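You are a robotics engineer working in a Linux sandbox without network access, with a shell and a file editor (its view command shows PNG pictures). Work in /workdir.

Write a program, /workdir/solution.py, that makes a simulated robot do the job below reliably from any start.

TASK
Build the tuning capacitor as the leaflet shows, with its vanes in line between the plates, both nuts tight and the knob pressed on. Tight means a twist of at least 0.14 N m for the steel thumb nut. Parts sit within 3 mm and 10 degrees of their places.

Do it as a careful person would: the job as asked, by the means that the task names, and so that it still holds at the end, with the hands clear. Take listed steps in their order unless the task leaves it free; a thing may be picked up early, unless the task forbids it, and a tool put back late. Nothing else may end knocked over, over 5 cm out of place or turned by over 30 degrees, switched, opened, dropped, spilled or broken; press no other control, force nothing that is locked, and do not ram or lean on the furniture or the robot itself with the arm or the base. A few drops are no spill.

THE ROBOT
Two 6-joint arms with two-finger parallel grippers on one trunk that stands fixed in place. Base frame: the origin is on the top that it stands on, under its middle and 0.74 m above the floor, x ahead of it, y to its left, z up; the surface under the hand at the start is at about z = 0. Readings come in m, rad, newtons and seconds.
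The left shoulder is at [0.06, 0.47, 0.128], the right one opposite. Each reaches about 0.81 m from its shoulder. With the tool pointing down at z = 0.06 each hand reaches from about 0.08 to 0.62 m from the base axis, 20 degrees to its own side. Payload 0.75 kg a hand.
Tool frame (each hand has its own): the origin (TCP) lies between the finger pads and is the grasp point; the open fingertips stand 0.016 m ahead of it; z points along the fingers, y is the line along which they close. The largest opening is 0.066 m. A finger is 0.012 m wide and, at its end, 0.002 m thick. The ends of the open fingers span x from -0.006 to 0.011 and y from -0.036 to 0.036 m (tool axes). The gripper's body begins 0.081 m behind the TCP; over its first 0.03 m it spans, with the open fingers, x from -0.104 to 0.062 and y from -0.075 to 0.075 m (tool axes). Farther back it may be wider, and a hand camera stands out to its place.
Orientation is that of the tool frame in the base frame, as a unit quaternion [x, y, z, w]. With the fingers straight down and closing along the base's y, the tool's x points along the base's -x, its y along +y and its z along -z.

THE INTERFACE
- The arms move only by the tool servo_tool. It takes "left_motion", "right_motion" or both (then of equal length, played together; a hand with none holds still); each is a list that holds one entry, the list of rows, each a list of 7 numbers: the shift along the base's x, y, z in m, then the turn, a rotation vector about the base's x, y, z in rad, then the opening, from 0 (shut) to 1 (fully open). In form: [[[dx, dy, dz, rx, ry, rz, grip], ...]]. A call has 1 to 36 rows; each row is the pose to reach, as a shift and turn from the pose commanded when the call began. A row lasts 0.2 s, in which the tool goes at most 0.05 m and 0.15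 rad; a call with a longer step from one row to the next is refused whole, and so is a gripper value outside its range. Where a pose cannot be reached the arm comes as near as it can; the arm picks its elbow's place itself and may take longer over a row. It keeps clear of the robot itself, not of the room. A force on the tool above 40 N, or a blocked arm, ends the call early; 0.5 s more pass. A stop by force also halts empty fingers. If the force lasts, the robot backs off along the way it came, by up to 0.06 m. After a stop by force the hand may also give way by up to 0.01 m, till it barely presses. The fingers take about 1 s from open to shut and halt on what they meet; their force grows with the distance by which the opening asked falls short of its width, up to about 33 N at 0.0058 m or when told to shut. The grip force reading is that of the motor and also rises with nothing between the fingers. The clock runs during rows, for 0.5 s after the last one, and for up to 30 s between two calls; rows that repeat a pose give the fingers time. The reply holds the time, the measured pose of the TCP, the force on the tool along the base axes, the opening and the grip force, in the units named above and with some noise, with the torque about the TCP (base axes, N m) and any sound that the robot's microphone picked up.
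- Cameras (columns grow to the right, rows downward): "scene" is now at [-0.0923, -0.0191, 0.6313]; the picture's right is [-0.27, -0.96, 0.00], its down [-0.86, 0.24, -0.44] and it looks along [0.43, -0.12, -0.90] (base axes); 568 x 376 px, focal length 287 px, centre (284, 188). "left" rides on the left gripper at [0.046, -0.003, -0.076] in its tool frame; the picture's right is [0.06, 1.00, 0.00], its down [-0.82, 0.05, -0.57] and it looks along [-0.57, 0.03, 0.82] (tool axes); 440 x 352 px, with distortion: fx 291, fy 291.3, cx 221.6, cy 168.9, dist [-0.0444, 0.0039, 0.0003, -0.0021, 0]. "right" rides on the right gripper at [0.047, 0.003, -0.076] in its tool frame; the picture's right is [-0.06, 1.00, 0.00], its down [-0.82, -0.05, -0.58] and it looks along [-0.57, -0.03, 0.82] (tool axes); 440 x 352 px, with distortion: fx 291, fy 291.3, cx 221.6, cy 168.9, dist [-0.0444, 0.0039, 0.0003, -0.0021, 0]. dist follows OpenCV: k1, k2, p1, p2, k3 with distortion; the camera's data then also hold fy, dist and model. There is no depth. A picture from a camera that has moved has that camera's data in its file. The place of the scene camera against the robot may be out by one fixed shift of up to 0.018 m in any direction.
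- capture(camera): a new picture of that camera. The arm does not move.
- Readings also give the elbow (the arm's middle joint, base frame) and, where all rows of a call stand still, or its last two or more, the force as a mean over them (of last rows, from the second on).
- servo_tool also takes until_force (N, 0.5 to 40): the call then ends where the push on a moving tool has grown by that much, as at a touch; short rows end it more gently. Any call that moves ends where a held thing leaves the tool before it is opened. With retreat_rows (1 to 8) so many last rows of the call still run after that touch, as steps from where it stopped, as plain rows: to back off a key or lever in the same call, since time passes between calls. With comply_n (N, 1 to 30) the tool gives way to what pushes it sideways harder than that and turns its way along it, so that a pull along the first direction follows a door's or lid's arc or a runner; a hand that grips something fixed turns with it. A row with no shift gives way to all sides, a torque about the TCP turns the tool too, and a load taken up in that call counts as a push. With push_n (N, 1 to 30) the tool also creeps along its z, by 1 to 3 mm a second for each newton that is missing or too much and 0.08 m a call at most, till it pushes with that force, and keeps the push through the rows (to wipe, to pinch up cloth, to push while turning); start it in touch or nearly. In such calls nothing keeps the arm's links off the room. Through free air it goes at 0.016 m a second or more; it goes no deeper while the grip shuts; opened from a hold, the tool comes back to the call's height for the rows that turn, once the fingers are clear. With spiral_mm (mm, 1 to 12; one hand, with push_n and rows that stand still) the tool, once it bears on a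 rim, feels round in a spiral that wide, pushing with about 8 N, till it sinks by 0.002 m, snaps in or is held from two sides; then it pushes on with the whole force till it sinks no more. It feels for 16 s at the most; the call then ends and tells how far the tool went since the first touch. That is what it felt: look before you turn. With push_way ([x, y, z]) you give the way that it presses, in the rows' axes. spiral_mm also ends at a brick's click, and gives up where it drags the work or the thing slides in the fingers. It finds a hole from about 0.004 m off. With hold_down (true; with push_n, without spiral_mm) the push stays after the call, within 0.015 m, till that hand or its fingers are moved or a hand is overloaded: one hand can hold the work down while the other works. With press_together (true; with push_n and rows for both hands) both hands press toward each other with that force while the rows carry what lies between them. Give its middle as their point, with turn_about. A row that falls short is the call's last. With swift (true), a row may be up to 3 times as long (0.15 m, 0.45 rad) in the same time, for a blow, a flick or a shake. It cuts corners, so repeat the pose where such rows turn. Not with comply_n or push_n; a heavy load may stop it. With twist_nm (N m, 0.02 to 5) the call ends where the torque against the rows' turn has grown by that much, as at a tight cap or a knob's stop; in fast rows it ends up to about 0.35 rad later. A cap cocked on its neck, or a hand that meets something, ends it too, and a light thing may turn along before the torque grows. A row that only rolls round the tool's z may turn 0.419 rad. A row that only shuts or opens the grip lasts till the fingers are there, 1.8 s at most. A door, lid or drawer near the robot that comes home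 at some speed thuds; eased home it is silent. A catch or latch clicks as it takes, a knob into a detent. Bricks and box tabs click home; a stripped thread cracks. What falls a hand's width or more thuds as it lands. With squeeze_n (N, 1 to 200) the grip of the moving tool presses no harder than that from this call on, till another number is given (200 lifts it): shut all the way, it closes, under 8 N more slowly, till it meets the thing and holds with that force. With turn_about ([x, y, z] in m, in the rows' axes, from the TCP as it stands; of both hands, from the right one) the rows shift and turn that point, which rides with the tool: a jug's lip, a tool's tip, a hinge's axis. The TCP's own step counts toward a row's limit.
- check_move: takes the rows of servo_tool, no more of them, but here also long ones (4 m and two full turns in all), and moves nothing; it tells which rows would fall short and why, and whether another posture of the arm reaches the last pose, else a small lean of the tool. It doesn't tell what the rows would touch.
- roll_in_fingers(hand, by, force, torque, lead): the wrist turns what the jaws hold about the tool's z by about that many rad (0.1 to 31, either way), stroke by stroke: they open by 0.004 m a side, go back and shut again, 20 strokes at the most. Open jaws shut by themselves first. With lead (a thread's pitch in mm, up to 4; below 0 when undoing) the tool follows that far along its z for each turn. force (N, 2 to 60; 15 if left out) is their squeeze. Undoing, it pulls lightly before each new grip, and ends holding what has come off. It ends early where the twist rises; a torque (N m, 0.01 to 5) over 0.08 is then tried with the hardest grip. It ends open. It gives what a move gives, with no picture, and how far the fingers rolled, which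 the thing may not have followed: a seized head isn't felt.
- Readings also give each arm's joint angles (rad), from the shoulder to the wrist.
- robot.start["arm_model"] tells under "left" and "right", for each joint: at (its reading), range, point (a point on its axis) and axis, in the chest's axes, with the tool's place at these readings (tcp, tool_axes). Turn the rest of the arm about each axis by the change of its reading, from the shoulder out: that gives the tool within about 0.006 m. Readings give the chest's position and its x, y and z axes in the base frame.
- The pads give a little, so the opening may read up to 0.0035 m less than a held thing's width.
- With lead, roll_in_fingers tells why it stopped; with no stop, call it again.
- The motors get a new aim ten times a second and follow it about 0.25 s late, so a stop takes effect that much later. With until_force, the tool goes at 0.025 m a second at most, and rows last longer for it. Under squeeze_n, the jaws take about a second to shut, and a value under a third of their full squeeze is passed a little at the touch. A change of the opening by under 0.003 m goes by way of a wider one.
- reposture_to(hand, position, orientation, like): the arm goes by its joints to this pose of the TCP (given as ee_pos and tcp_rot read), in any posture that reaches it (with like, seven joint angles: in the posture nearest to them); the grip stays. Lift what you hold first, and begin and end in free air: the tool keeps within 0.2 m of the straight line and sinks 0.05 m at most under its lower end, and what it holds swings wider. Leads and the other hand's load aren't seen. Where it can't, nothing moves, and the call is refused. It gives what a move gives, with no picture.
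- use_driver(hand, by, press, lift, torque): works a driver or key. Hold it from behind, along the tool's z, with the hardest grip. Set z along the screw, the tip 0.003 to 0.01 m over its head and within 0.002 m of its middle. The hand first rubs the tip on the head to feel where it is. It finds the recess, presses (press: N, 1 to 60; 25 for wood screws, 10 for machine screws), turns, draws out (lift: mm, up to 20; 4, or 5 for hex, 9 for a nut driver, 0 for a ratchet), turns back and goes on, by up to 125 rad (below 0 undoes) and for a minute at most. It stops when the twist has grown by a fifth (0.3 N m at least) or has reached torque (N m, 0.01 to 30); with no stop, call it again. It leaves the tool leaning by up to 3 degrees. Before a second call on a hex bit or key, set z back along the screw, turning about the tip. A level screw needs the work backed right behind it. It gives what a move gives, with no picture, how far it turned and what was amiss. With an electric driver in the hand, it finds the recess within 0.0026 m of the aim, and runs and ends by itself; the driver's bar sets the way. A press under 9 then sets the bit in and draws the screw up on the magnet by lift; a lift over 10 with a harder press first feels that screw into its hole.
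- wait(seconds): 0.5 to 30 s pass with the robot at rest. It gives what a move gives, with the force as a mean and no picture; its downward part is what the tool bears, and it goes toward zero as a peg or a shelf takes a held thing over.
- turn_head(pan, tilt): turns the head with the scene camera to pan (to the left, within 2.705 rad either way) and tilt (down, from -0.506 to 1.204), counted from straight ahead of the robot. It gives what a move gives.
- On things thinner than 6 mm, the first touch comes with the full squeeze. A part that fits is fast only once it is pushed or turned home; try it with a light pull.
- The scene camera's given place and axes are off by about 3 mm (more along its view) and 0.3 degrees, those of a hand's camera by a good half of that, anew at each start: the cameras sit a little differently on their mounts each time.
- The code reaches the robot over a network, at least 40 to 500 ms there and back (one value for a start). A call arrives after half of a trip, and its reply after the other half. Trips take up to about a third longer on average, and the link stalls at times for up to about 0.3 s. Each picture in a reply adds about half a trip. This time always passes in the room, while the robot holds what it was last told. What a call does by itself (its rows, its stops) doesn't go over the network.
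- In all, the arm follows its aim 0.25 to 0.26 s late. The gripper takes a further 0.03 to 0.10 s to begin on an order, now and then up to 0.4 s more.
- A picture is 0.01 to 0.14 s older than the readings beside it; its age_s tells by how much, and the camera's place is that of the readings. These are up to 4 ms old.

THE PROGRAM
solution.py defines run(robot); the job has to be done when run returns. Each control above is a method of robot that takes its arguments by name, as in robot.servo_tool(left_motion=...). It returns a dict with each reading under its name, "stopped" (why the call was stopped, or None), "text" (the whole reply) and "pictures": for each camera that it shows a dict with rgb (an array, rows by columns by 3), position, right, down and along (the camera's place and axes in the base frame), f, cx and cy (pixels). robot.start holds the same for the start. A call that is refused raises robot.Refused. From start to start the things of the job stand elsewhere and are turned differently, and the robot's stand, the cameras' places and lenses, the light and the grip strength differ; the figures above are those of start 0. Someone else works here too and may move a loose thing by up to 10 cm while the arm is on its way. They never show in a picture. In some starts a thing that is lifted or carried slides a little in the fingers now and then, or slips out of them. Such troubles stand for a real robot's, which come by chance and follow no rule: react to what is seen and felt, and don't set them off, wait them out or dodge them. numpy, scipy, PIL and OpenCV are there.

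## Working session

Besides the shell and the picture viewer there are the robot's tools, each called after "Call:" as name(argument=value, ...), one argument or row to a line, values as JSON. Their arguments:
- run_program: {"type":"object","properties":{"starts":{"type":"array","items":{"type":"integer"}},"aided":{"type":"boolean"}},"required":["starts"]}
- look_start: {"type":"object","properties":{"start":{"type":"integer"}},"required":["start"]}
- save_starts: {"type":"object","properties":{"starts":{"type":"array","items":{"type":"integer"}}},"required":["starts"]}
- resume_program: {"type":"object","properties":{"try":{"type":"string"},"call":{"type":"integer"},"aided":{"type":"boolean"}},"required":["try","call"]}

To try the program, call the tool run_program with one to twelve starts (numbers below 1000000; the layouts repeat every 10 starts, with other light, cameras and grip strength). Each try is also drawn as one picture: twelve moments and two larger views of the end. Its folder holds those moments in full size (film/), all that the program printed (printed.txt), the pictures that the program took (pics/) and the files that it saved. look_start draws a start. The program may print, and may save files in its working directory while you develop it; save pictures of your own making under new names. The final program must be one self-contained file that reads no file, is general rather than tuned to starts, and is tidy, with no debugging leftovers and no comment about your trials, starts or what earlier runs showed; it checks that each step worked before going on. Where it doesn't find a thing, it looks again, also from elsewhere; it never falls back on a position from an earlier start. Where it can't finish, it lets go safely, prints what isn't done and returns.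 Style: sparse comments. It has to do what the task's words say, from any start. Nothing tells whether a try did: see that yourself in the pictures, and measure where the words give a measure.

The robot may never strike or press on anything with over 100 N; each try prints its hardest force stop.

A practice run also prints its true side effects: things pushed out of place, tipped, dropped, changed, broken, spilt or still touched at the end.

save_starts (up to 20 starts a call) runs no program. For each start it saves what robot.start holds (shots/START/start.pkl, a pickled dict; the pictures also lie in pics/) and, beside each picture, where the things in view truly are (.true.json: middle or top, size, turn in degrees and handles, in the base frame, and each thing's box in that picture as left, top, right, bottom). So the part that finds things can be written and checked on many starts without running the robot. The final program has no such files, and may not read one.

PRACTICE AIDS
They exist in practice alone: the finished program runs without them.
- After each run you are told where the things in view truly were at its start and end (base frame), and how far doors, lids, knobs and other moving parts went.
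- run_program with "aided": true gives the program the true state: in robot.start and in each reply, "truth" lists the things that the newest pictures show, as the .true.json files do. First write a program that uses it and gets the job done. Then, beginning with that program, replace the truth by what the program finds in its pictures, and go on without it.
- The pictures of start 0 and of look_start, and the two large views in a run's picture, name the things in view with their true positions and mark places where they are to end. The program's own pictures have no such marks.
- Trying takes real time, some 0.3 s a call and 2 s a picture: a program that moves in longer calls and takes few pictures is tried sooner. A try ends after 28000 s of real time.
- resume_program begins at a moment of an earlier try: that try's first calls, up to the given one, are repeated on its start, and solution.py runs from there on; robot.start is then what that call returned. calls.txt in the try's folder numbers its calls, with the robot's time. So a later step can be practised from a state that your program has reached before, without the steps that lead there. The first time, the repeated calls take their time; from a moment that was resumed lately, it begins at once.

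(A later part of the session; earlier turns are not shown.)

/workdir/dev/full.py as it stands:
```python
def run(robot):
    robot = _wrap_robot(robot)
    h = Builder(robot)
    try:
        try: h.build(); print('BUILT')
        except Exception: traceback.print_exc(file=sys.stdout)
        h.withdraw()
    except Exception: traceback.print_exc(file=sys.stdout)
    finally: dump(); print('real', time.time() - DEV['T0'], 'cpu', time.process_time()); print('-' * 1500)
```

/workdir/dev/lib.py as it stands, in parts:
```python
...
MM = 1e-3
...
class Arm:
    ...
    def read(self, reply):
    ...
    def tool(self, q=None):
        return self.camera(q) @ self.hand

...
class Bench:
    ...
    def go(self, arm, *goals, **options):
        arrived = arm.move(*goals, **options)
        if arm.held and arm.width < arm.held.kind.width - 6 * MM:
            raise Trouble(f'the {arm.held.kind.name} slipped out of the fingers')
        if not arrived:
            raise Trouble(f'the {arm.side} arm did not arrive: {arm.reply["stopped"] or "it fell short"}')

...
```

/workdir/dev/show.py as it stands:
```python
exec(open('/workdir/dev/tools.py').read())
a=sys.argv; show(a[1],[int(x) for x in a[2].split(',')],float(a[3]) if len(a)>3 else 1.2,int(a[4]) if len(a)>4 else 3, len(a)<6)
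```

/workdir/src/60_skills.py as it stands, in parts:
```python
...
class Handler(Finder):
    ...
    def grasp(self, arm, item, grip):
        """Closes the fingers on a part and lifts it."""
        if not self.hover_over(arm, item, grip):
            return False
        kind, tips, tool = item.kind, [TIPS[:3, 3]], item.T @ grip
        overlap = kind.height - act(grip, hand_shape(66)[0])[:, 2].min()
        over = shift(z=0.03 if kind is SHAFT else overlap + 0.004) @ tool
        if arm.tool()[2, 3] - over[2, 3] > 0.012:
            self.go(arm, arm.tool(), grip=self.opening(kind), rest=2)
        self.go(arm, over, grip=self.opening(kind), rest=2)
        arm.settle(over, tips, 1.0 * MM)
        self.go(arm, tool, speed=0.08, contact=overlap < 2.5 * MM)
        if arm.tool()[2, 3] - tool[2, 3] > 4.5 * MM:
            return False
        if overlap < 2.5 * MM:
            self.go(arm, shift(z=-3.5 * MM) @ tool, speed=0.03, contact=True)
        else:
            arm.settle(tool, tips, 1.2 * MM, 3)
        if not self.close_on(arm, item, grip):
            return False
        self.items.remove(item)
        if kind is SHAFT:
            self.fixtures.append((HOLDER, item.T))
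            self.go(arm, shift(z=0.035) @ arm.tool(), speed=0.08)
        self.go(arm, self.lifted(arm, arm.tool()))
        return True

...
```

```bash
cd /workdir; sed -n '/\[23[0-9] /,/\[262 /p' runs/017_start26/printed.txt | grep -v "truth\|survey" | cut -c1-170 | tail -22; echo; sed -n '/STEP 3 /,/\[214 /p' runs/017_start27/printed.txt | grep -v "truth\|survey" | cut -c1-170; echo;  sed -n '/STEP 2 /,/\[186 /p' runs/017_start23/printed.txt | cut -c1-170; python3 dev/show.py 017_start26 79,107,61,62,63,64 1.2 3
```

```text
[431 941s] NOTE seek end plate [196.33 -64.89]
[434 945s]   sighted v108 end plate(94,-113,22,0.53)
[434 945s] NOTE seek end plate [142.25  -0.05]
[437 949s]   sighted v109 end plate(50,94,9,0.56)
[437 949s] NOTE seek end plate [ 142.25 -132.05]
[440 956s]   sighted v110
NOTE FAILED step 16
Traceback (most recent call last):
  File "solution.py", line 1582, in pick
    next(looks)
    ~~~~^^^^^^^
  File "solution.py", line 1267, in comb
    yield self.seek(kind, place)
          ~~~~~~~~~^^^^^^^^^^^^^
  File "solution.py", line 2111, in _limited
    if n > 4: raise Stuck('dev: too many seeks')
              ^^^^^^^^^^^^^^^^^^^^^^^^^^^^^^^^^^
<run_path>.Stuck: dev: too many seeks
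PLAN DONE
[442 962s] scene v111 
real 2394.933964729309 cpu 498.254932221
--------------------------------------------------------------------------------------------------------------------------------------------------------------------------

[195 432s] STEP 3 sleeve
[200 440s]   sighted v53 sleeve(315,26,8,0.84)
[203 443s]   confirm v54 0.82 z 6.2 sleeve(316,26,8,0.79) tilt 0.0 
[203 443s]   approach v54 left [316.82  24.33   9.  ] ('sleeve', np.float32(0.79), array([316.7 ,  26.25,   8.58]), 0)
[204 443s]   grasp left sleeve(316,26,8,0.79) yaw -135 lean 0
[207 448s]   refine v55 0.64 n71 [316.28  25.16   8.61] by [-0.43 -1.09  0.03 -0.9  -0.2   0.  ]
[209 450s]   refine v56 0.61 n71 [316.22  25.37   8.25] by [-0.06  0.21 -0.35 -1.59  0.56 -0.  ]
[210 452s]    settle n=0 miss 0.44 dz -0.8
[211 453s]    move z 34.7 miss [ 0.86 -0.05  5.91 -8.03 -4.19 -0.89] F [ 1.3 -2.6  5.4]
[211 453s] NOTE grasp failed
[212 454s]    jaws 22.9 force 0.0
[215 462s] scene v57 
[219 496s]   sighted v58 sleeve(316,26,8,0.82)
[222 499s]   confirm v59 0.83 z 5.2 sleeve(316,25,8,0.78) tilt 0.0 
[222 499s]   approach v59 left [316.82  24.33   9.  ] ('sleeve', np.float32(0.78), array([316.63,  25.79,   8.49]), 0)
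[223 499s]   grasp left sleeve(316,25,8,0.78) yaw -90 lean 0
[226 503s]   refine v60 0.71 n71 [316.3   25.17   8.51] by [-0.33 -0.62  0.02 -0.91 -0.31 -0.  ]
[227 505s]    move z 44.0 miss [ 0.96  1.94 -6.94 10.6   3.54 -0.24] F [ 10.9 -18.1  -1.6]
[228 505s]   refine v61 0.67 n72 [315.75  25.45   7.5 ] by [-0.55  0.28 -1.   -1.33  0.1  -0.  ]
[230 508s]    settle n=1 miss 0.38 dz -0.4
[234 513s]    settle n=3 miss 0.59 dz 1.6
[235 514s]    jaws 12.1 force 23.7
[236 514s]   held v62 0.66 w12.1 at [ 1.95  0.22 21.95] by [-0.45  0.22  0.04  0.17 -3.43 -0.01] in foot [121.45  90.7   -1.68]
[237 516s] NOTE INJECT drop sleeve [317.96  25.3  147.66]
[238 518s] !! servo_tool None ['heard: thud']
[238 518s]    jaws 32.1 force 0.0
[239 519s]    jaws 0.0 force 17.2
the sleeve slipped out of the fingers
[241 522s]    jaws 22.0 force 0.1
[244 527s] scene v63 
[244 527s] NOTE seek sleeve [317.96  23.69]
[247 559s]   sighted v64 lying sleeve(396,-36,0,0.84) sleeve(316,26,8,0.79)
[251 564s]   sighted v65 sleeve(316,26,8,0.78)
[254 566s]   confirm v66 0.78 z 4.9 sleeve(317,25,8,0.75) tilt 0.0 
[254 566s]   approach v66 left [316.62  26.55   8.29] ('sleeve', np.float32(0.75), array([317.48,  25.96,   8.54]), 0)
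[255 566s]   grasp left sleeve(317,25,8,0.75) yaw -105 lean 0
[258 570s]   refine v67 0.74 n71 [316.94  25.33   8.7 ] by [-0.54 -0.63  0.17 -0.85  0.08 -0.  ]
[259 572s]    move z 44.8 miss [ 0.63 -0.47 -6.26 10.95  6.78  1.12] F [ 10.5 -19.4  -1.2]
[260 572s]   refine v68 0.78 n72 [316.77  25.39   7.94] by [-0.17  0.06 -0.77 -1.46  0.15  0.  ]
[261 574s]    settle n=0 miss 0.81 dz -0.8
[262 575s] NOTE grasp failed
[263 576s]    jaws 22.7 force 0.2
[264 578s]    move z 161.4 miss [ 0.55  1.68 -7.44  7.78  3.37  3.76] F [-5.8 11.  -6.1]
[265 583s]    move z 255.5 miss [  1.72  -3.3    5.46   1.78 -10.52   2.41] F [ 7.3 -5.8  4. ]
[266 583s] scene v69 
[270 612s]   sighted v70 sleeve(316,26,8,0.79)
[273 614s]   confirm v71 0.79 z 5.1 sleeve(317,26,8,0.76) tilt 0.0 
[273 614s]   approach v71 left [317.5  25.5   9. ] ('sleeve', np.float32(0.76), array([317.54,  26.12,   8.49]), 0)
[274 614s]   grasp left sleeve(317,26,8,0.76) yaw -75 lean 0
[277 619s]   refine v72 0.72 n71 [316.92  25.39   8.44] by [-0.62 -0.73 -0.05 -0.56 -0.53 -0.  ]
[279 620s]   refine v73 0.67 n72 [316.61  25.49   7.96] by [-0.31  0.11 -0.48 -1.74 -0.35 -0.  ]
[280 622s]    settle n=0 miss 0.87 dz 0.1
[284 627s]    settle n=3 miss 1.70 dz -0.7
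[285 628s]    jaws 12.8 force 24.2
[286 628s]   held v74 0.51 w12.8 at [ 1.22  0.   19.92] by [ 0.27  0.    0.08 -0.11 -3.33  0.  ] in foot [122.85  91.6   -1.13]
[287 630s]    move z 166.3 miss [-0.45 -1.73 -5.69 10.52  3.43  2.11] F [-7.1 12.4 -6.3]
PICKED sleeve
[289 632s]   held v75 0.50 w12.8 at [ 0.69  0.06 19.85] by [-0.53  0.05 -0.06  0.04  2.26 -0.  ] in foot [122.98  88.93 145.51]
[291 636s]    settle n=0 miss 1.34 dz -0.4
[292 637s]    move z 28.3 miss [ 0.61 -1.17  0.52  2.47  1.4   3.48] F [ 2.2 -2.5  6. ]
[293 639s]    jaws 22.8 force 0.2
[294 641s]    move z 161.5 miss [ 0.45 -2.24 -7.01  8.43  4.86  1.48] F [-7.5 12.3 -7. ]
[294 641s] STEP 19 knob
[299 652s]   sighted v76 knob(97,-118,8,1.00)
[302 655s]   confirm v77 0.95 z 7.4 knob(97,-118,8,0.95) tilt 0.0 
[302 655s]   approach v77 right [  96.76 -118.73    9.08] ('knob', np.float32(0.95), array([  97.87, -118.44,    8.03]), 0)
[303 655s]   grasp right knob(97,-118,8,0.95) yaw -30 lean 0
[306 659s]   refine v78 0.91 n72 [  98.28 -118.57    8.3 ] by [ 0.42 -0.13  0.27  1.47  0.18  0.  ]
[308 661s]   refine v79 0.78 n80 [  98.36 -118.82    8.63] by [ 0.08 -0.25  0.33  0.88 -0.76 -0.  ]
[309 662s]    settle n=0 miss 0.70 dz 0.8
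[310 664s]    settle n=0 miss 0.80 dz -0.5
[311 665s]    jaws 33.5 force 23.5
[312 665s]   held v80 0.73 w33.5 at [ 1.78  0.   19.9 ] by [-0.16  0.   -0.23  2.49 -2.99  0.01] in foot [-93.92 -56.4   -0.24]
[313 668s] NOTE INJECT drop knob [  97.73 -118.52  151.45]
[314 669s] !! servo_tool None ['heard: thud']
[314 669s]    jaws 53.5 force 0.2
[315 670s]    jaws 0.0 force 16.5
the knob slipped out of the fingers
[317 673s]    jaws 44.4 force 0.0
[320 679s] scene v81 
[320 679s] NOTE seek knob [  99.02 -119.12]
[323 713s]   sighted v82 knob(97,-121,8,0.98)
[327 721s]   sighted v83 knob(98,-120,8,1.00)
[330 723s]   confirm v84 0.99 z 7.4 knob(98,-120,7,0.99) tilt 0.0 
[330 723s]   approach v84 right [  97.83 -121.18    8.86] ('knob', np.float32(0.99), array([  98.29, -120.23,    7.88]), 0)
[331 723s]   grasp right knob(98,-120,7,0.99) yaw -30 lean 0
[334 728s]   refine v85 0.82 n72 [  98.73 -120.57    8.31] by [ 0.44 -0.34  0.44  1.17  1.93 -0.  ]
[336 729s]   refine v86 0.78 n80 [  99.03 -120.72    8.62] by [ 0.3  -0.15  0.31  0.07 -0.88 -0.  ]
[337 731s]    settle n=0 miss 0.41 dz 0.0
[338 733s]    settle n=0 miss 0.38 dz 0.3
[339 734s]    jaws 34.3 force 24.2
[340 734s]   held v87 0.69 w34.3 at [ 1.91 -0.04 20.82] by [-0.21 -0.04 -0.21 -1.26 -3.58 -0.01] in foot [-93.11 -58.22  -0.34]
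PICKED knob
[343 738s]   held v88 0.74 w34.3 at [ 1.89 -0.06 20.73] by [-0.02 -0.02 -0.09  0.78 -3.01  0.  ] in foot [-94.   -57.97 144.57]
[345 742s]    settle n=0 miss 0.31 dz -0.6
[346 744s]    move z 29.7 miss [ 0.28  1.    0.37  3.56 -1.24  0.67] F [0.8 3.7 8.3]
[347 745s]    jaws 45.3 force 0.1
[348 747s] STEP 17 nut
[352 753s]   sighted v89 nut(107,13,8,0.89)
[355 756s]   confirm v90 1.00 z 4.9 nut(107,13,7,1.00) tilt 0.0 
[355 756s]   approach v90 right [107.32  13.56   8.92] ('nut', np.float32(1.0), array([107.82,  13.92,   7.68]), 0)
[356 756s]   grasp right nut(107,13,7,1.00) yaw 30 lean 0
[359 760s]   refine v91 0.81 n63 [108.5   14.07   6.54] by [ 0.68  0.15 -1.14  0.33 -0.45 -0.  ]
[361 762s]   refine v92 0.76 n63 [108.47  13.76   6.73] by [-0.04 -0.31  0.18  0.16 -1.17  0.  ]
[362 764s]    settle n=0 miss 0.43 dz 0.5
[365 767s]    settle n=2 miss 0.76 dz 0.1
[366 768s]    jaws 20.9 force 23.8
[367 768s]   held v93 0.75 w20.9 at [ 0.66 -0.35 21.06] by [-0.75 -0.35 -0.06 -1.73 -0.63  0.01] in foot [-85.5   76.9   -2.25]
[368 771s] NOTE INJECT drop nut [109.27  14.09 147.61]
[369 772s] !! servo_tool None ['heard: thud']
[369 772s]    jaws 40.7 force 0.1
[370 773s]    jaws 0.1 force 15.9
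the nut slipped out of the fingers
[372 776s]    jaws 29.8 force 0.3
[375 781s] scene v94 
[375 781s] NOTE seek nut [110.    14.44]
[378 816s]   sighted v95 lying nut(69,102,8,0.89) nut(96,-52,8,0.84) nut(91,45,8,0.73)
[383 829s]   sighted v96 nut(97,-53,8,0.92) lying nut(60,-19,8,0.82)
[386 832s]   confirm v97 0.97 z 6.4 nut(97,-52,7,0.94) tilt 0.0 
[386 832s]   approach v97 right [ 96.75 -52.98   8.73] ('nut', np.float32(0.94), array([ 97.4 , -52.95,   7.85]), 0)
[387 832s]   grasp right nut(97,-52,7,0.94) yaw 0 lean 0
[390 836s]   refine v98 0.78 n63 [ 98.49 -53.2    6.38] by [ 1.09 -0.26 -1.46  0.23 -0.74 -0.  ]
[392 837s]   refine v99 0.70 n63 [ 98.45 -53.33   6.81] by [-0.04 -0.13  0.43  0.22 -0.88  0.  ]
[395 841s]    settle n=2 miss 0.22 dz -1.2
[396 843s]    settle n=0 miss 0.17 dz 0.1
[397 844s]    jaws 21.1 force 23.8
[398 844s]   held v100 0.59 w21.1 at [-0.56 -0.28 19.93] by [-0.63 -0.28 -0.14 -0.38 -3.2   0.01] in foot [-94.6    9.15  -2.16]
PICKED nut
[401 847s]   held v101 0.64 w21.1 at [-0.91 -0.05 19.9 ] by [-0.36  0.22 -0.03  0.69  2.55 -0.  ] in foot [-94.8    9.13 143.56]
[404 853s]    settle n=1 miss 1.27 dz 0.6
[405 854s]    move z 27.3 miss [-0.17  0.25  0.58 -0.63  1.05  5.9 ] F [-0.6  3.4  4.4]
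[406 855s]    jaws 30.7 force 0.0
[407 858s] STEP 16 end plate
[411 864s]   sighted v102 end plate(333,-64,19,1.00)
[414 867s]   confirm v103 1.00 z 19.2 end plate(333,-64,19,1.00) tilt 0.0 
[414 867s]   approach v103 right [334.24 -65.21  19.52] ('end plate', np.float32(1.0), array([333.39, -64.76,  19.12]), -1)
[415 867s]   grasp right end plate(333,-64,19,1.00) yaw 89 lean 0
[418 870s]   refine v104 0.99 n130 [333.79 -65.42  19.08] by [ 0.41 -0.65 -0.04 -2.45 -1.04 -1.44]
[420 872s]   refine v105 0.97 n116 [333.95 -65.15  19.11] by [0.16 0.27 0.03 0.28 0.5  0.58]
[422 875s]    settle n=1 miss 0.62 dz -0.2
[423 876s]    settle n=0 miss 0.86 dz 1.2
[424 878s]    jaws 58.0 force 23.7
[425 878s]   held v106 0.92 w58.0 at [  2.1  -10.02  14.65] by [ 0.18 -0.02  0.06  0.52 -0.83 -0.57] in foot [141.22   0.62  10.09]
[426 880s]    move z 163.4 miss [ 0.41  1.34 -5.16 -8.24  1.77  8.96] F [-1.4 -2.2 -8.9]
[426 880s] NOTE INJECT drop end plate [334.96 -64.18 148.8 ]
[427 881s] !! servo_tool None ['heard: thud']
[427 881s]    jaws 65.8 force 0.0
[428 883s]    jaws 0.0 force 16.9
the end plate slipped out of the fingers
[430 886s]    jaws 66.2 force 0.1
[433 891s] scene v107 
[433 891s] NOTE seek end plate [324.78 -62.48]
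[436 924s]   sighted v108 end plate(334,-64,19,1.00) end plate(393,-102,9,0.53)
[440 935s]   sighted v109
[443 939s]   sighted v110 end plate(396,-96,10,0.52)
[446 944s]   confirm v111 0.46 z 6.1 None NOTE unconfirmed
[446 944s]   sighted v111
[446 944s]   approach v111 right [ 393.79 -102.41    9.82] None
[448 952s] scene v112 
[452 986s]   sighted v113 end plate(334,-64,19,1.00)
[455 989s]   confirm v114 1.00 z 19.4 end plate(334,-64,19,1.00) tilt 0.1 
[455 989s]   approach v114 right [335.08 -64.9   19.63] ('end plate', np.float32(1.0), array([334.37, -64.95,  19.21]), 0)
[456 989s]   grasp right end plate(334,-64,19,1.00) yaw 90 lean 0
[459 992s]   refine v115 0.98 n128 [334.75 -65.11  19.47] by [ 0.38 -0.16  0.25 -1.18 -0.09 -0.12]
[461 994s]   refine v116 0.97 n115 [334.8  -65.1   19.25] by [ 0.05  0.01 -0.22 -0.51  0.56  0.29]
[466 1000s]    settle n=4 miss 0.75 dz -0.5
[467 1002s] NOTE grasp failed
[468 1003s]    jaws 66.2 force 0.1
[471 1009s] scene v117 
[475 1045s]   sighted v118 end plate(336,-63,19,1.00)
[478 1049s]   confirm v119 0.99 z 18.9 end plate(335,-63,19,0.99) tilt 0.0 
[478 1049s]   approach v119 right [335.08 -64.91  19.63] ('end plate', np.float32(0.99), array([335.53, -63.32,  19.19]), 1)
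[479 1049s]   grasp right end plate(335,-63,19,0.99) yaw -89 lean 0
[482 1053s]   refine v120 0.99 n124 [336.47 -64.3   18.8 ] by [ 0.93 -0.99 -0.39 -5.03 -0.1  -4.17]
[484 1055s]   refine v121 0.99 n115 [336.31 -64.4   19.16] by [-0.16 -0.1   0.36 -0.61  0.11 -0.59]
[485 1057s]    settle n=0 miss 0.19 dz -0.1
[487 1059s]    settle n=1 miss 0.92 dz 1.3
[488 1061s]    jaws 57.8 force 24.0
[489 1061s]   held v122 0.96 w57.8 at [ 2.1  10.01 15.78] by [ 0.69  0.01 -0.13  0.29  0.23  2.01] in foot [142.7    1.5   10.09]
[490 1063s]    move z 161.8 miss [-0.67 -0.33 -6.81 -9.13  3.18  5.07] F [-1.1 -1.4 -8.7]
PICKED end plate
[492 1064s]   held v123 0.91 w57.8 at [ 2.1 10.  15.8] by [ 0.   -0.01  0.01  0.53  0.11 -0.54] in foot [142.58   1.27 147.92]
[494 1069s]    settle n=0 miss 0.41 dz 1.1
[495 1070s]    move z 35.1 miss [-0.63 -0.64  0.07 -5.62 -2.68  3.86] F [3.  5.  6.7]
[496 1071s]    jaws 66.2 force 0.1
PLAN DONE
[498 1080s]    move z 256.2 miss [-1.2  -0.61  6.2  -0.36  4.41  1.58] F [8.1 4.7 4.3]
[499 1080s] scene v124 
real 2574.0152595043182 cpu 546.237396754
--------------------------------------------------------------------------------------------------------------------------------------------------------------------------

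[171 360s] STEP 2 vane
[176 370s]   sighted v50 vane(92,-300,9,1.00)
[179 373s]   confirm v51 0.93 z 8.4 vane(92,-301,8,1.00) tilt 0.1 
[179 373s]   approach v51 right [  93.68 -301.88    9.01] ('vane', 1, array([  92.78, -301.1 ,    8.81]), -1)
[180 373s]   grasp right vane(92,-301,8,1.00) yaw 44 lean 0
[183 378s]   refine v52 0.03 n97 [  92.78 -301.1     8.81] by [ 0.  0.  0.  0. -0. -0.]
[183 378s] NOTE grasp failed
[184 379s]    jaws 65.7 force 0.1
[187 384s] scene v53 
[187 384s] survey v53 plate(96,146,26,1.00) plate(255,141,23,1.00) plate(176,142,24,1.00) plate(336,141,22,1.00) end plate(335,-65,19,1.00) vane(118,-285,9,1.00) vane(269
[187 384s] truth shaft(174,-64,74|91,0) plate(99,148,20|-90,0) sleeve(171,42,16|-89,0) sleeve(237,-384,7|-133,0) plate(179,144,20|-90,0) sleeve(-31,100,7|-94,0) plate(259
[191 419s]   sighted v54 vane(117,-284,9,1.00)
[194 421s]   confirm v55 0.94 z 8.9 vane(117,-284,9,1.00) tilt 0.1 
[194 421s]   approach v55 right [ 118.53 -285.54    9.  ] ('vane', 1, array([ 117.33, -284.86,    9.03]), 5)
[195 421s]   grasp right vane(117,-284,9,1.00) yaw 35 lean 0
[198 425s]   refine v56 0.82 n97 [ 117.33 -284.73    9.31] by [ 0.01  0.13  0.28  0.23 -2.66  1.27]
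[200 427s]   refine v57 0.82 n98 [ 117.5  -284.79    9.35] by [ 0.17 -0.08  0.03  0.09 -0.84  0.94]
[201 429s]    settle n=0 miss 0.88 dz -1.3
[202 430s]    settle n=0 miss 0.26 dz -0.7
[203 431s]    jaws 18.5 force 31.7
[204 431s]   held v58 0.81 w18.5 at [ 1.97  0.24 20.65] by [ 0.06  0.24  0.02 -0.35 -2.23  0.52] in foot [ -76.06 -220.77   -0.08]
[205 434s] NOTE INJECT drop vane [ 115.89 -282.61  153.7 ]
[206 435s] !! servo_tool None ['heard: thud']
[206 435s]    jaws 38.7 force 0.1
[207 437s]    jaws 0.0 force 25.2
the vane slipped out of the fingers
[209 439s]    jaws 27.9 force 0.1
[212 443s] scene v59 
[212 443s] survey v59 plate(96,146,26,1.00) plate(255,141,23,1.00) plate(176,142,24,1.00) plate(336,141,22,1.00) end plate(335,-65,19,1.00) vane(116,-283,9,1.00) vane(181
[212 443s] truth shaft(174,-64,74|91,0) plate(99,148,20|-90,0) sleeve(171,42,16|-89,0) sleeve(237,-384,7|-133,0) plate(179,144,20|-90,0) sleeve(-31,100,7|-94,0) plate(259
[212 443s] NOTE seek vane [ 119.75 -282.01]
[215 478s]   sighted v60 vane(115,-282,8,1.00) vane(180,-302,9,1.00)
[219 486s]   sighted v61 vane(114,-282,9,1.00)
[222 488s]   confirm v62 0.95 z 8.7 vane(115,-282,9,1.00) tilt 0.1 
[222 488s]   approach v62 right [ 115.75 -282.88    8.73] ('vane', 1, array([ 115.5 , -282.88,    9.07]), 5)
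[223 488s]   grasp right vane(115,-282,9,1.00) yaw 20 lean 0
[226 492s]   refine v63 0.75 n97 [ 115.13 -282.62    9.32] by [-0.35  0.28  0.25 -0.23 -2.21  1.96]
[228 494s]   refine v64 0.83 n95 [ 115.1  -282.5     9.37] by [-0.02  0.13  0.05  0.13 -1.24  0.81]
[229 496s]    settle n=0 miss 0.92 dz -0.7
[231 498s]    settle n=1 miss 1.05 dz 0.8
[232 499s]    jaws 18.9 force 31.9
[233 499s]   held v65 0.79 w18.9 at [ 3.    0.11 22.36] by [ 0.13  0.11 -0.   -1.68 -2.27  7.15] in foot [ -78.51 -218.41    0.31]
PICKED vane
[236 503s]   held v66 0.71 w18.9 at [ 3.03  0.11 22.34] by [ 0.02 -0.   -0.01  1.23  1.    1.33] in foot [ -79.1  -218.23  144.07]
[239 509s]    settle n=1 miss 0.89 dz 0.2
[240 511s]    move z 31.8 miss [-0.38 -0.21  0.1   0.64  0.68  0.24] F [ 0.7 -1.5 19.4]
[241 512s]    jaws 29.8 force 0.1
[242 515s] STEP 3 sleeve
[246 520s]   sighted v67 sleeve(177,41,8,0.84)
[249 523s]   confirm v68 0.83 z 4.9 sleeve(178,41,7,0.79) tilt 0.0 
[249 523s]   approach v68 right [173.88  40.72   9.  ] ('sleeve', np.float32(0.79), array([178.15,  41.69,   8.  ]), 0)
[250 523s]   grasp right sleeve(178,41,7,0.79) yaw 90 lean 0
[253 528s]   refine v69 0.80 n71 [178.47  41.82   6.83] by [ 0.32  0.13 -1.17 -0.64 -0.17 -0.  ]
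[255 530s]   refine v70 0.77 n72 [178.45  41.97   6.84] by [-0.03  0.15  0.01 -0.53  1.49  0.  ]
[257 533s]    settle n=1 miss 0.96 dz 0.5
[259 536s]    settle n=1 miss 1.04 dz 0.9
[260 537s]    jaws 12.7 force 31.9
[261 537s]   held v71 0.78 w12.7 at [ 2.5  -0.03 20.94] by [ 0.12 -0.03 -0.01  1.52 -0.68  0.  ] in foot [-17.76 106.36  -2.19]
[262 539s] NOTE INJECT drop sleeve [181.69  43.36 150.39]
[263 540s] !! servo_tool None ['heard: thud']
[263 540s]    jaws 33.0 force 0.1
[264 541s]    jaws 0.1 force 24.7
the sleeve slipped out of the fingers
[266 544s]    jaws 22.2 force 0.0
[269 550s] scene v72 
[269 550s] survey v72 plate(98,148,19,1.00) plate(255,141,23,1.00) plate(176,142,24,1.00) plate(336,141,22,1.00) end plate(335,-65,19,1.00) vane(115,-283,8,1.00) vane(269
[269 550s] truth shaft(174,-64,74|91,0) plate(99,148,20|-90,0) sleeve(175,43,16|-88,0) sleeve(237,-384,7|-133,0) plate(179,144,20|-90,0) sleeve(-31,100,7|-94,0) plate(259
[269 550s] NOTE seek sleeve [181.6   45.74]
[272 581s]   sighted v73 sleeve(179,43,8,0.78)
[277 591s]   sighted v74 sleeve(181,42,8,0.78)
[280 593s]   confirm v75 0.85 z 4.5 sleeve(181,42,8,0.81) tilt 0.0 
[280 593s]   approach v75 right [179.86  43.06   8.25] ('sleeve', np.float32(0.81), array([181.56,  42.58,   8.02]), 0)
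[281 593s]   grasp right sleeve(181,42,8,0.81) yaw 90 lean 0
[284 598s]   refine v76 0.84 n71 [181.89  42.52   6.9 ] by [ 0.32 -0.06 -1.12 -0.49  0.25  0.  ]
[286 600s]   refine v77 0.76 n72 [181.65  42.61   6.64] by [-0.24  0.09 -0.27 -1.11  1.04  0.  ]
[288 603s]    settle n=1 miss 0.66 dz -0.5
[289 604s]    settle n=0 miss 0.26 dz 1.4
[290 605s]    jaws 12.7 force 32.5
[291 605s]   held v78 0.82 w12.7 at [ 2.09 -0.13 21.31] by [-0.09 -0.13 -0.02 -1.82  0.32  0.01] in foot [-15.07 107.01  -2.38]
PICKED sleeve
[294 609s]   held v79 0.86 w12.7 at [ 1.99 -0.09 21.29] by [-0.1   0.04 -0.03 -0.23  3.27 -0.01] in foot [-15.6  109.21 145.46]
[296 613s]    settle n=0 miss 1.31 dz -0.4
[297 615s]    move z 28.4 miss [-0.26  1.3   0.49  6.22  6.16  3.97] F [ -4.3 -14.1   1.3]
[298 616s]    jaws 23.3 force 0.1
[299 618s] STEP 19 knob
[303 626s]   sighted v80 knob(99,-117,8,0.99)
[306 628s]   confirm v81 0.95 z 7.7 knob(99,-117,8,0.94) tilt 0.0 
[306 628s]   approach v81 right [  99.78 -119.47    8.96] ('knob', np.float32(0.94), array([  99.43, -117.79,    8.15]), 0)
[307 628s]   grasp right knob(99,-117,8,0.94) yaw -30 lean 0
[310 632s]   refine v82 0.98 n58 [  99.49 -117.96    8.23] by [ 0.06 -0.17  0.08  0.17 -0.06 -0.  ]
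[312 633s]   refine v83 0.77 n80 [  99.53 -117.83    8.49] by [ 0.04  0.13  0.26  0.05  0.06 -0.  ]
[314 637s]    settle n=0 miss 0.57 dz -0.3
[315 639s]    settle n=0 miss 0.26 dz -0.2
[316 640s]    jaws 33.5 force 32.0
[317 640s]   held v84 0.75 w33.5 at [ 1.14 -0.04 20.07] by [-0.55 -0.04 -0.37  0.79 -3.65  0.  ] in foot [-95.57 -54.65  -0.45]
[318 643s] NOTE INJECT drop knob [ 100.87 -119.09  150.87]
[319 644s] !! servo_tool None ['heard: thud']
[319 644s]    jaws 53.2 force 0.1
[320 645s]    jaws 0.0 force 24.8
the knob slipped out of the fingers
[322 648s]    jaws 43.4 force 0.1
[325 654s] scene v85 
[325 654s] survey v85 plate(96,146,26,1.00) plate(255,141,23,1.00) plate(176,142,24,1.00) plate(336,141,22,1.00) end plate(335,-65,19,1.00) vane(115,-283,9,1.00) vane(269
[325 654s] truth shaft(174,-64,74|91,0) plate(99,148,20|-90,0) sleeve(174,44,16|-62,0) sleeve(237,-384,7|-133,0) plate(179,144,20|-90,0) sleeve(372,-155,16|138,0) plate(2
[325 654s] NOTE seek knob [ 101.17 -119.41]
[328 688s]   sighted v86 knob(101,-120,9,0.97)
[332 696s]   sighted v87 knob(101,-119,8,0.96)
[335 699s]   confirm v88 0.97 z 7.9 knob(100,-120,8,0.96) tilt 0.0 
[335 699s]   approach v88 right [ 101.05 -120.19    9.12] ('knob', np.float32(0.96), array([ 100.78, -120.04,    8.35]), 0)
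[336 699s]   grasp right knob(100,-120,8,0.96) yaw -30 lean 0
[339 703s]   refine v89 0.96 n59 [ 100.77 -120.05    7.97] by [-0.01 -0.   -0.38 -0.08 -0.12 -0.  ]
[341 705s]   refine v90 0.76 n80 [ 100.87 -119.76    8.31] by [ 0.1   0.29  0.34  0.48 -0.18 -0.  ]
[346 712s]    settle n=3 miss 0.56 dz 0.1
[348 715s]    settle n=1 miss 0.77 dz -0.7
[349 716s]    jaws 33.9 force 31.5
[350 716s]   held v91 0.83 w33.9 at [ 0.2  -0.07 19.75] by [ -0.96  -0.07  -1.34   0.77 -16.81   0.09] in foot [-94.   -57.35   0.27]
PICKED knob
[353 720s]   held v92 0.86 w33.9 at [ 0.18 -0.08 19.76] by [-0.02 -0.01  0.01  0.19 -1.24  0.01] in foot [-93.97 -56.03 144.21]
[355 724s]    settle n=0 miss 0.96 dz -0.2
[356 726s]    move z 29.2 miss [-0.5   0.05  1.18 -1.77  1.16 -3.77] F [-0.8  0.  12. ]
[357 727s]    jaws 44.8 force 0.0
[358 729s] STEP 17 nut
[362 735s]   sighted v93 nut(109,-5,8,0.89)
[365 738s]   confirm v94 1.00 z 7.0 nut(110,-5,8,1.00) tilt 0.0 
[365 738s]   approach v94 right [109.17  -6.25   8.84] ('nut', np.float32(1.0), array([110.06,  -5.17,   8.26]), 0)
[366 738s]   grasp right nut(110,-5,8,1.00) yaw 30 lean 0
[369 742s]   refine v95 0.95 n63 [110.2   -5.24   7.19] by [ 0.15 -0.08 -1.07  0.65 -0.6   0.  ]
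[371 744s]   refine v96 0.81 n63 [110.23  -5.12   7.37] by [ 0.03  0.12  0.19  0.25 -0.49  0.  ]
[374 749s]    settle n=1 miss 0.48 dz -0.3
[375 750s]    settle n=0 miss 0.37 dz -0.7
[376 751s]    jaws 20.1 force 31.9
[377 751s]   held v97 0.73 w20.1 at [-0.16 -0.17 19.13] by [-0.3  -0.17 -0.13 -0.53 -3.87 -0.01] in foot [-86.05  58.13  -1.75]
[378 754s]    move z 166.1 miss [  1.62   0.87  -5.05 -12.68   0.92   7.06] F [ 0.3  0.5 -7.9]
[378 754s] NOTE INJECT drop nut [112.14  -4.63 146.99]
[379 755s] !! servo_tool None ['heard: thud']
[379 755s]    jaws 39.5 force 0.1
[380 756s]    jaws 0.0 force 22.9
the nut slipped out of the fingers
[382 758s]    jaws 30.0 force 0.0
[384 764s]    move z 256.5 miss [ 0.27 -1.32  6.49 13.54  0.93  1.61] F [ 0.7  2.3 -6.5]
[385 764s] scene v98 
[385 764s] survey v98 plate(96,146,26,1.00) plate(255,141,23,1.00) plate(176,142,23,1.00) plate(336,141,22,1.00) end plate(335,-65,19,1.00) vane(115,-283,8,1.00) vane(181
[385 764s] truth shaft(174,-64,74|91,0) plate(99,148,20|-90,0) sleeve(174,44,16|-62,0) sleeve(237,-384,7|-133,0) plate(179,144,20|-90,0) sleeve(372,-155,16|138,0) plate(2
[385 764s] NOTE seek nut [111.49  -3.61]
[388 798s]   sighted v99 nut(100,-53,7,0.97) nut(112,-4,8,0.89) lying nut(74,-25,9,0.67) lying nut(60,-85,0,0.55) lying nut(117,-55,8,0.53)
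[392 808s]   sighted v100 nut(99,-52,8,0.92) lying nut(71,-75,9,0.54)
[395 811s]   confirm v101 0.95 z 6.3 nut(100,-52,8,0.90) tilt 0.0 
[395 811s]   approach v101 right [100.87 -53.16   7.97] ('nut', np.float32(0.9), array([100.16, -52.61,   8.21]), 0)
[396 811s]   grasp right nut(100,-52,8,0.90) yaw -45 lean 0
[399 815s]   refine v102 0.94 n63 [100.46 -53.11   6.96] by [ 0.31 -0.5  -1.25 -0.56 -0.45  0.  ]
[401 816s]   refine v103 0.76 n63 [100.55 -52.8    7.27] by [ 0.09  0.31  0.31 -0.81 -0.47 -0.  ]
[402 818s]    settle n=0 miss 0.84 dz -0.7
[403 820s]    settle n=0 miss 0.95 dz 0.0
[404 821s]    jaws 20.8 force 31.7
[405 821s]   held v104 0.74 w20.8 at [-1.54  0.09 19.73] by [-0.69  0.09 -0.12 -0.63 -3.38 -0.01] in foot [-95.23  10.35  -1.97]
PICKED nut
[408 824s]   held v105 0.62 w20.8 at [-1.69  0.07 19.7 ] by [-0.14 -0.02 -0.03  0.61 -0.2   0.  ] in foot [-96.06  11.   142.86]
[410 829s]    settle n=0 miss 0.91 dz 0.4
[411 830s]    move z 27.6 miss [-0.75 -0.88  0.63  2.12  3.08  2.57] F [0.1 0.8 4.7]
[412 831s]    jaws 31.0 force 0.1
[413 834s] STEP 16 end plate
[418 846s]   sighted v106
[421 850s]   sighted v107
[424 855s]   sighted v108
[424 855s]   approach v108 left [334.66 139.9   22.05] None
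[426 861s] scene v109 
[426 861s] survey v109 plate(96,146,26,1.00) plate(255,141,23,1.00) plate(176,142,24,1.00) plate(336,141,22,1.00) end plate(335,-65,19,1.00) vane(115,-283,9,1.00) vane(18
[426 861s] truth shaft(174,-64,74|91,0) plate(99,148,20|-90,0) sleeve(174,44,16|-62,0) plate(179,144,20|-90,0) plate(259,144,20|-90,0) sleeve(325,-221,16|-3,0) plate(339,
[430 895s]   sighted v110 end plate(336,-66,18,1.00)
[433 898s]   confirm v111 1.00 z 18.6 end plate(337,-66,18,1.00) tilt 0.1 
[433 898s]   approach v111 right [335.66 -65.42  19.44] ('end plate', np.float32(1.0), array([337.1 , -66.94,  18.52]), -1)
[434 898s]   grasp right end plate(337,-66,18,1.00) yaw 89 lean 0
[437 902s]   refine v112 0.98 n127 [337.4  -66.81  18.54] by [ 0.3   0.14  0.03 -0.32 -0.01  0.94]
[439 903s]   refine v113 0.99 n115 [337.44 -66.71  18.4 ] by [ 0.04  0.11 -0.14 -0.41 -0.14  0.01]
[442 908s]    settle n=2 miss 0.29 dz -1.2
[444 910s]    settle n=1 miss 1.18 dz -0.6
[445 912s]    jaws 57.5 force 32.1
[446 912s]   held v114 0.93 w57.5 at [  1.18 -10.02  14.11] by [ 0.34 -0.02  0.18 -0.12  3.61 -1.43] in foot [140.81  -1.15   9.27]
[447 914s]    move z 162.1 miss [ -0.64   1.83  -6.63 -10.13   7.11   0.05] F [-0.2 -0.5 -8.1]
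[447 914s] NOTE INJECT drop end plate [335.99 -65.4  147.89]
[448 915s] !! servo_tool None ['heard: thud']
[448 915s]    jaws 66.0 force 0.1
[449 917s]    jaws 0.1 force 24.7
the end plate slipped out of the fingers
[451 920s]    jaws 66.0 force 0.0
[453 925s]    move z 255.4 miss [ 0.21 -1.29  5.44 -1.27 -9.23 -1.89] F [7.5 5.3 4.2]
[454 925s] scene v115 
[454 925s] survey v115 plate(96,146,26,1.00) plate(255,141,23,1.00) plate(176,142,24,1.00) plate(336,141,22,1.00) end plate(333,-64,19,1.00) vane(115,-283,9,1.00) vane(26
[454 925s] truth shaft(174,-64,74|91,0) plate(99,148,20|-90,0) plate(179,144,20|-90,0) plate(259,144,20|-90,0) plate(339,144,20|-90,0) vane(131,-281,17|-84,0) vane(197,-3
[454 925s] NOTE seek end plate [327.07 -62.85]
[457 959s]   sighted v116 end plate(334,-65,18,0.99)
[461 966s]   sighted v117 end plate(335,-65,18,1.00)
[464 969s]   confirm v118 1.00 z 18.6 end plate(335,-65,18,1.00) tilt 0.1 
[464 969s]   approach v118 right [334.97 -65.77  18.94] ('end plate', np.float32(1.0), array([335.45, -65.74,  18.52]), 0)
[465 969s]   grasp right end plate(335,-65,18,1.00) yaw 90 lean 0
[468 972s]   refine v119 0.99 n124 [335.4  -65.67  18.33] by [-0.04  0.06 -0.2  -0.09  0.08  1.02]
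[470 974s]   refine v120 0.98 n114 [335.64 -65.38  18.25] by [ 0.23  0.3  -0.07 -0.01 -0.03  0.42]
[471 976s]    settle n=0 miss 0.54 dz 1.1
[472 977s]    settle n=0 miss 0.93 dz 0.7
[473 979s]    jaws 57.3 force 32.2
[474 979s]   held v121 0.93 w57.3 at [  1.21 -10.02  13.41] by [ 0.24 -0.02  0.16  1.3   0.43  0.61] in foot [138.79   0.42   9.03]
[475 981s]    move z 162.8 miss [  2.38  -0.17  -5.68 -11.71   9.3    2.52] F [ 0.7  0.3 -8.5]
PICKED end plate
[477 983s]   held v122 0.85 w57.3 at [  1.25 -10.04  13.4 ] by [ 0.04 -0.01 -0.   -0.6  -0.12 -1.3 ] in foot [142.98   0.22 149.8 ]
[479 987s]    settle n=0 miss 0.33 dz -0.2
[480 988s]    move z 33.9 miss [ 0.7  -0.03  2.25  6.38 -3.08  6.51] F [-2.  -1.1  3.8]
[481 989s]    jaws 66.0 force 0.1
PLAN DONE
[483 996s]    move z 255.3 miss [-0.88 -2.22  5.29  0.35 -8.89  6.99] F [7.1 5.1 5.3]
[484 996s] scene v123 
[484 996s] survey v123 plate(96,146,26,1.00) plate(255,141,23,1.00) plate(176,142,24,1.00) plate(336,141,22,1.00) end plate(334,-63,19,1.00) end plate(334,139,22,0.85) va
[484 996s] truth shaft(174,-64,74|91,0) plate(99,148,20|-90,0) plate(179,144,20|-90,0) plate(259,144,20|-90,0) plate(339,144,20|-90,0) vane(131,-281,17|-84,0) vane(197,-3
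real 2533.213274717331 cpu 480.760554805
--------------------------------------------------------------------------------------------------------------------------------------------------------------------------
```

View /tmp/m.png

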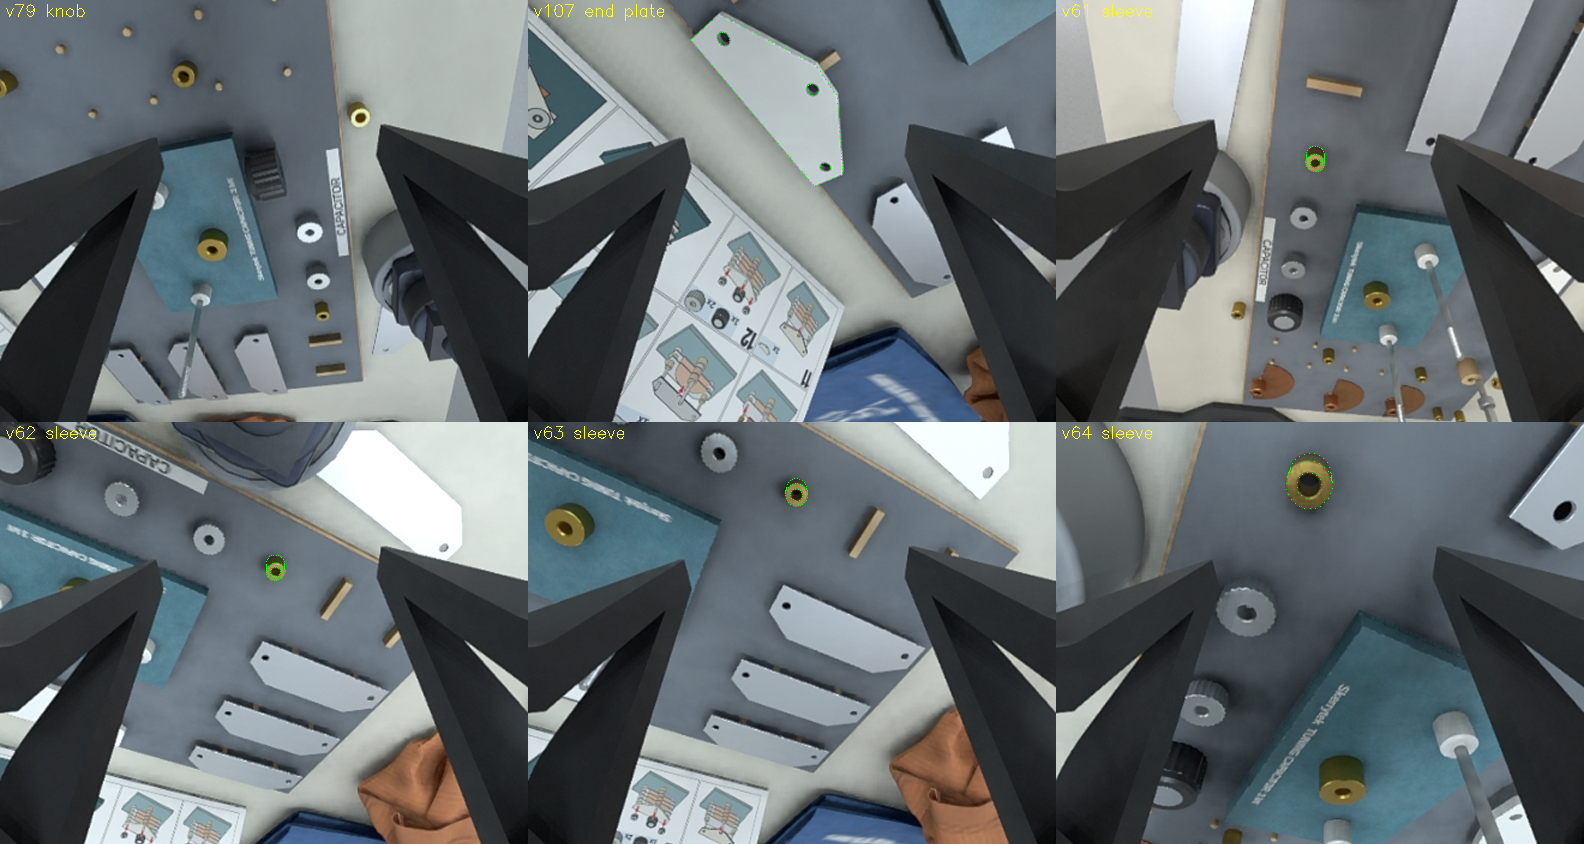

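```bash
cd /workdir; python3 - <<'EOF'
p='src/60_skills.py'; s=open(p).read()
old="""        self.go(arm, tool, speed=0.08, contact=overlap < 2.5 * MM)
        if arm.tool()[2, 3] - tool[2, 3] > 4.5 * MM:
            return False
"""
new="""        for _ in range(2):
            self.go(arm, tool, speed=0.08, contact=overlap < 2.5 * MM)
            short = arm.tool()[2, 3] - tool[2, 3] > 4.5 * MM
            if not short or arm.push > 9:
                break
        if short:
            return False
"""
assert old in s; open(p,'w').write(s.replace(old,new))
EOF
python3 dev/build.py dev/hooks.py dev/full.py; rm -rf /tmp/src_018; cp -r src /tmp/src_018
```

```text
(no output)
```

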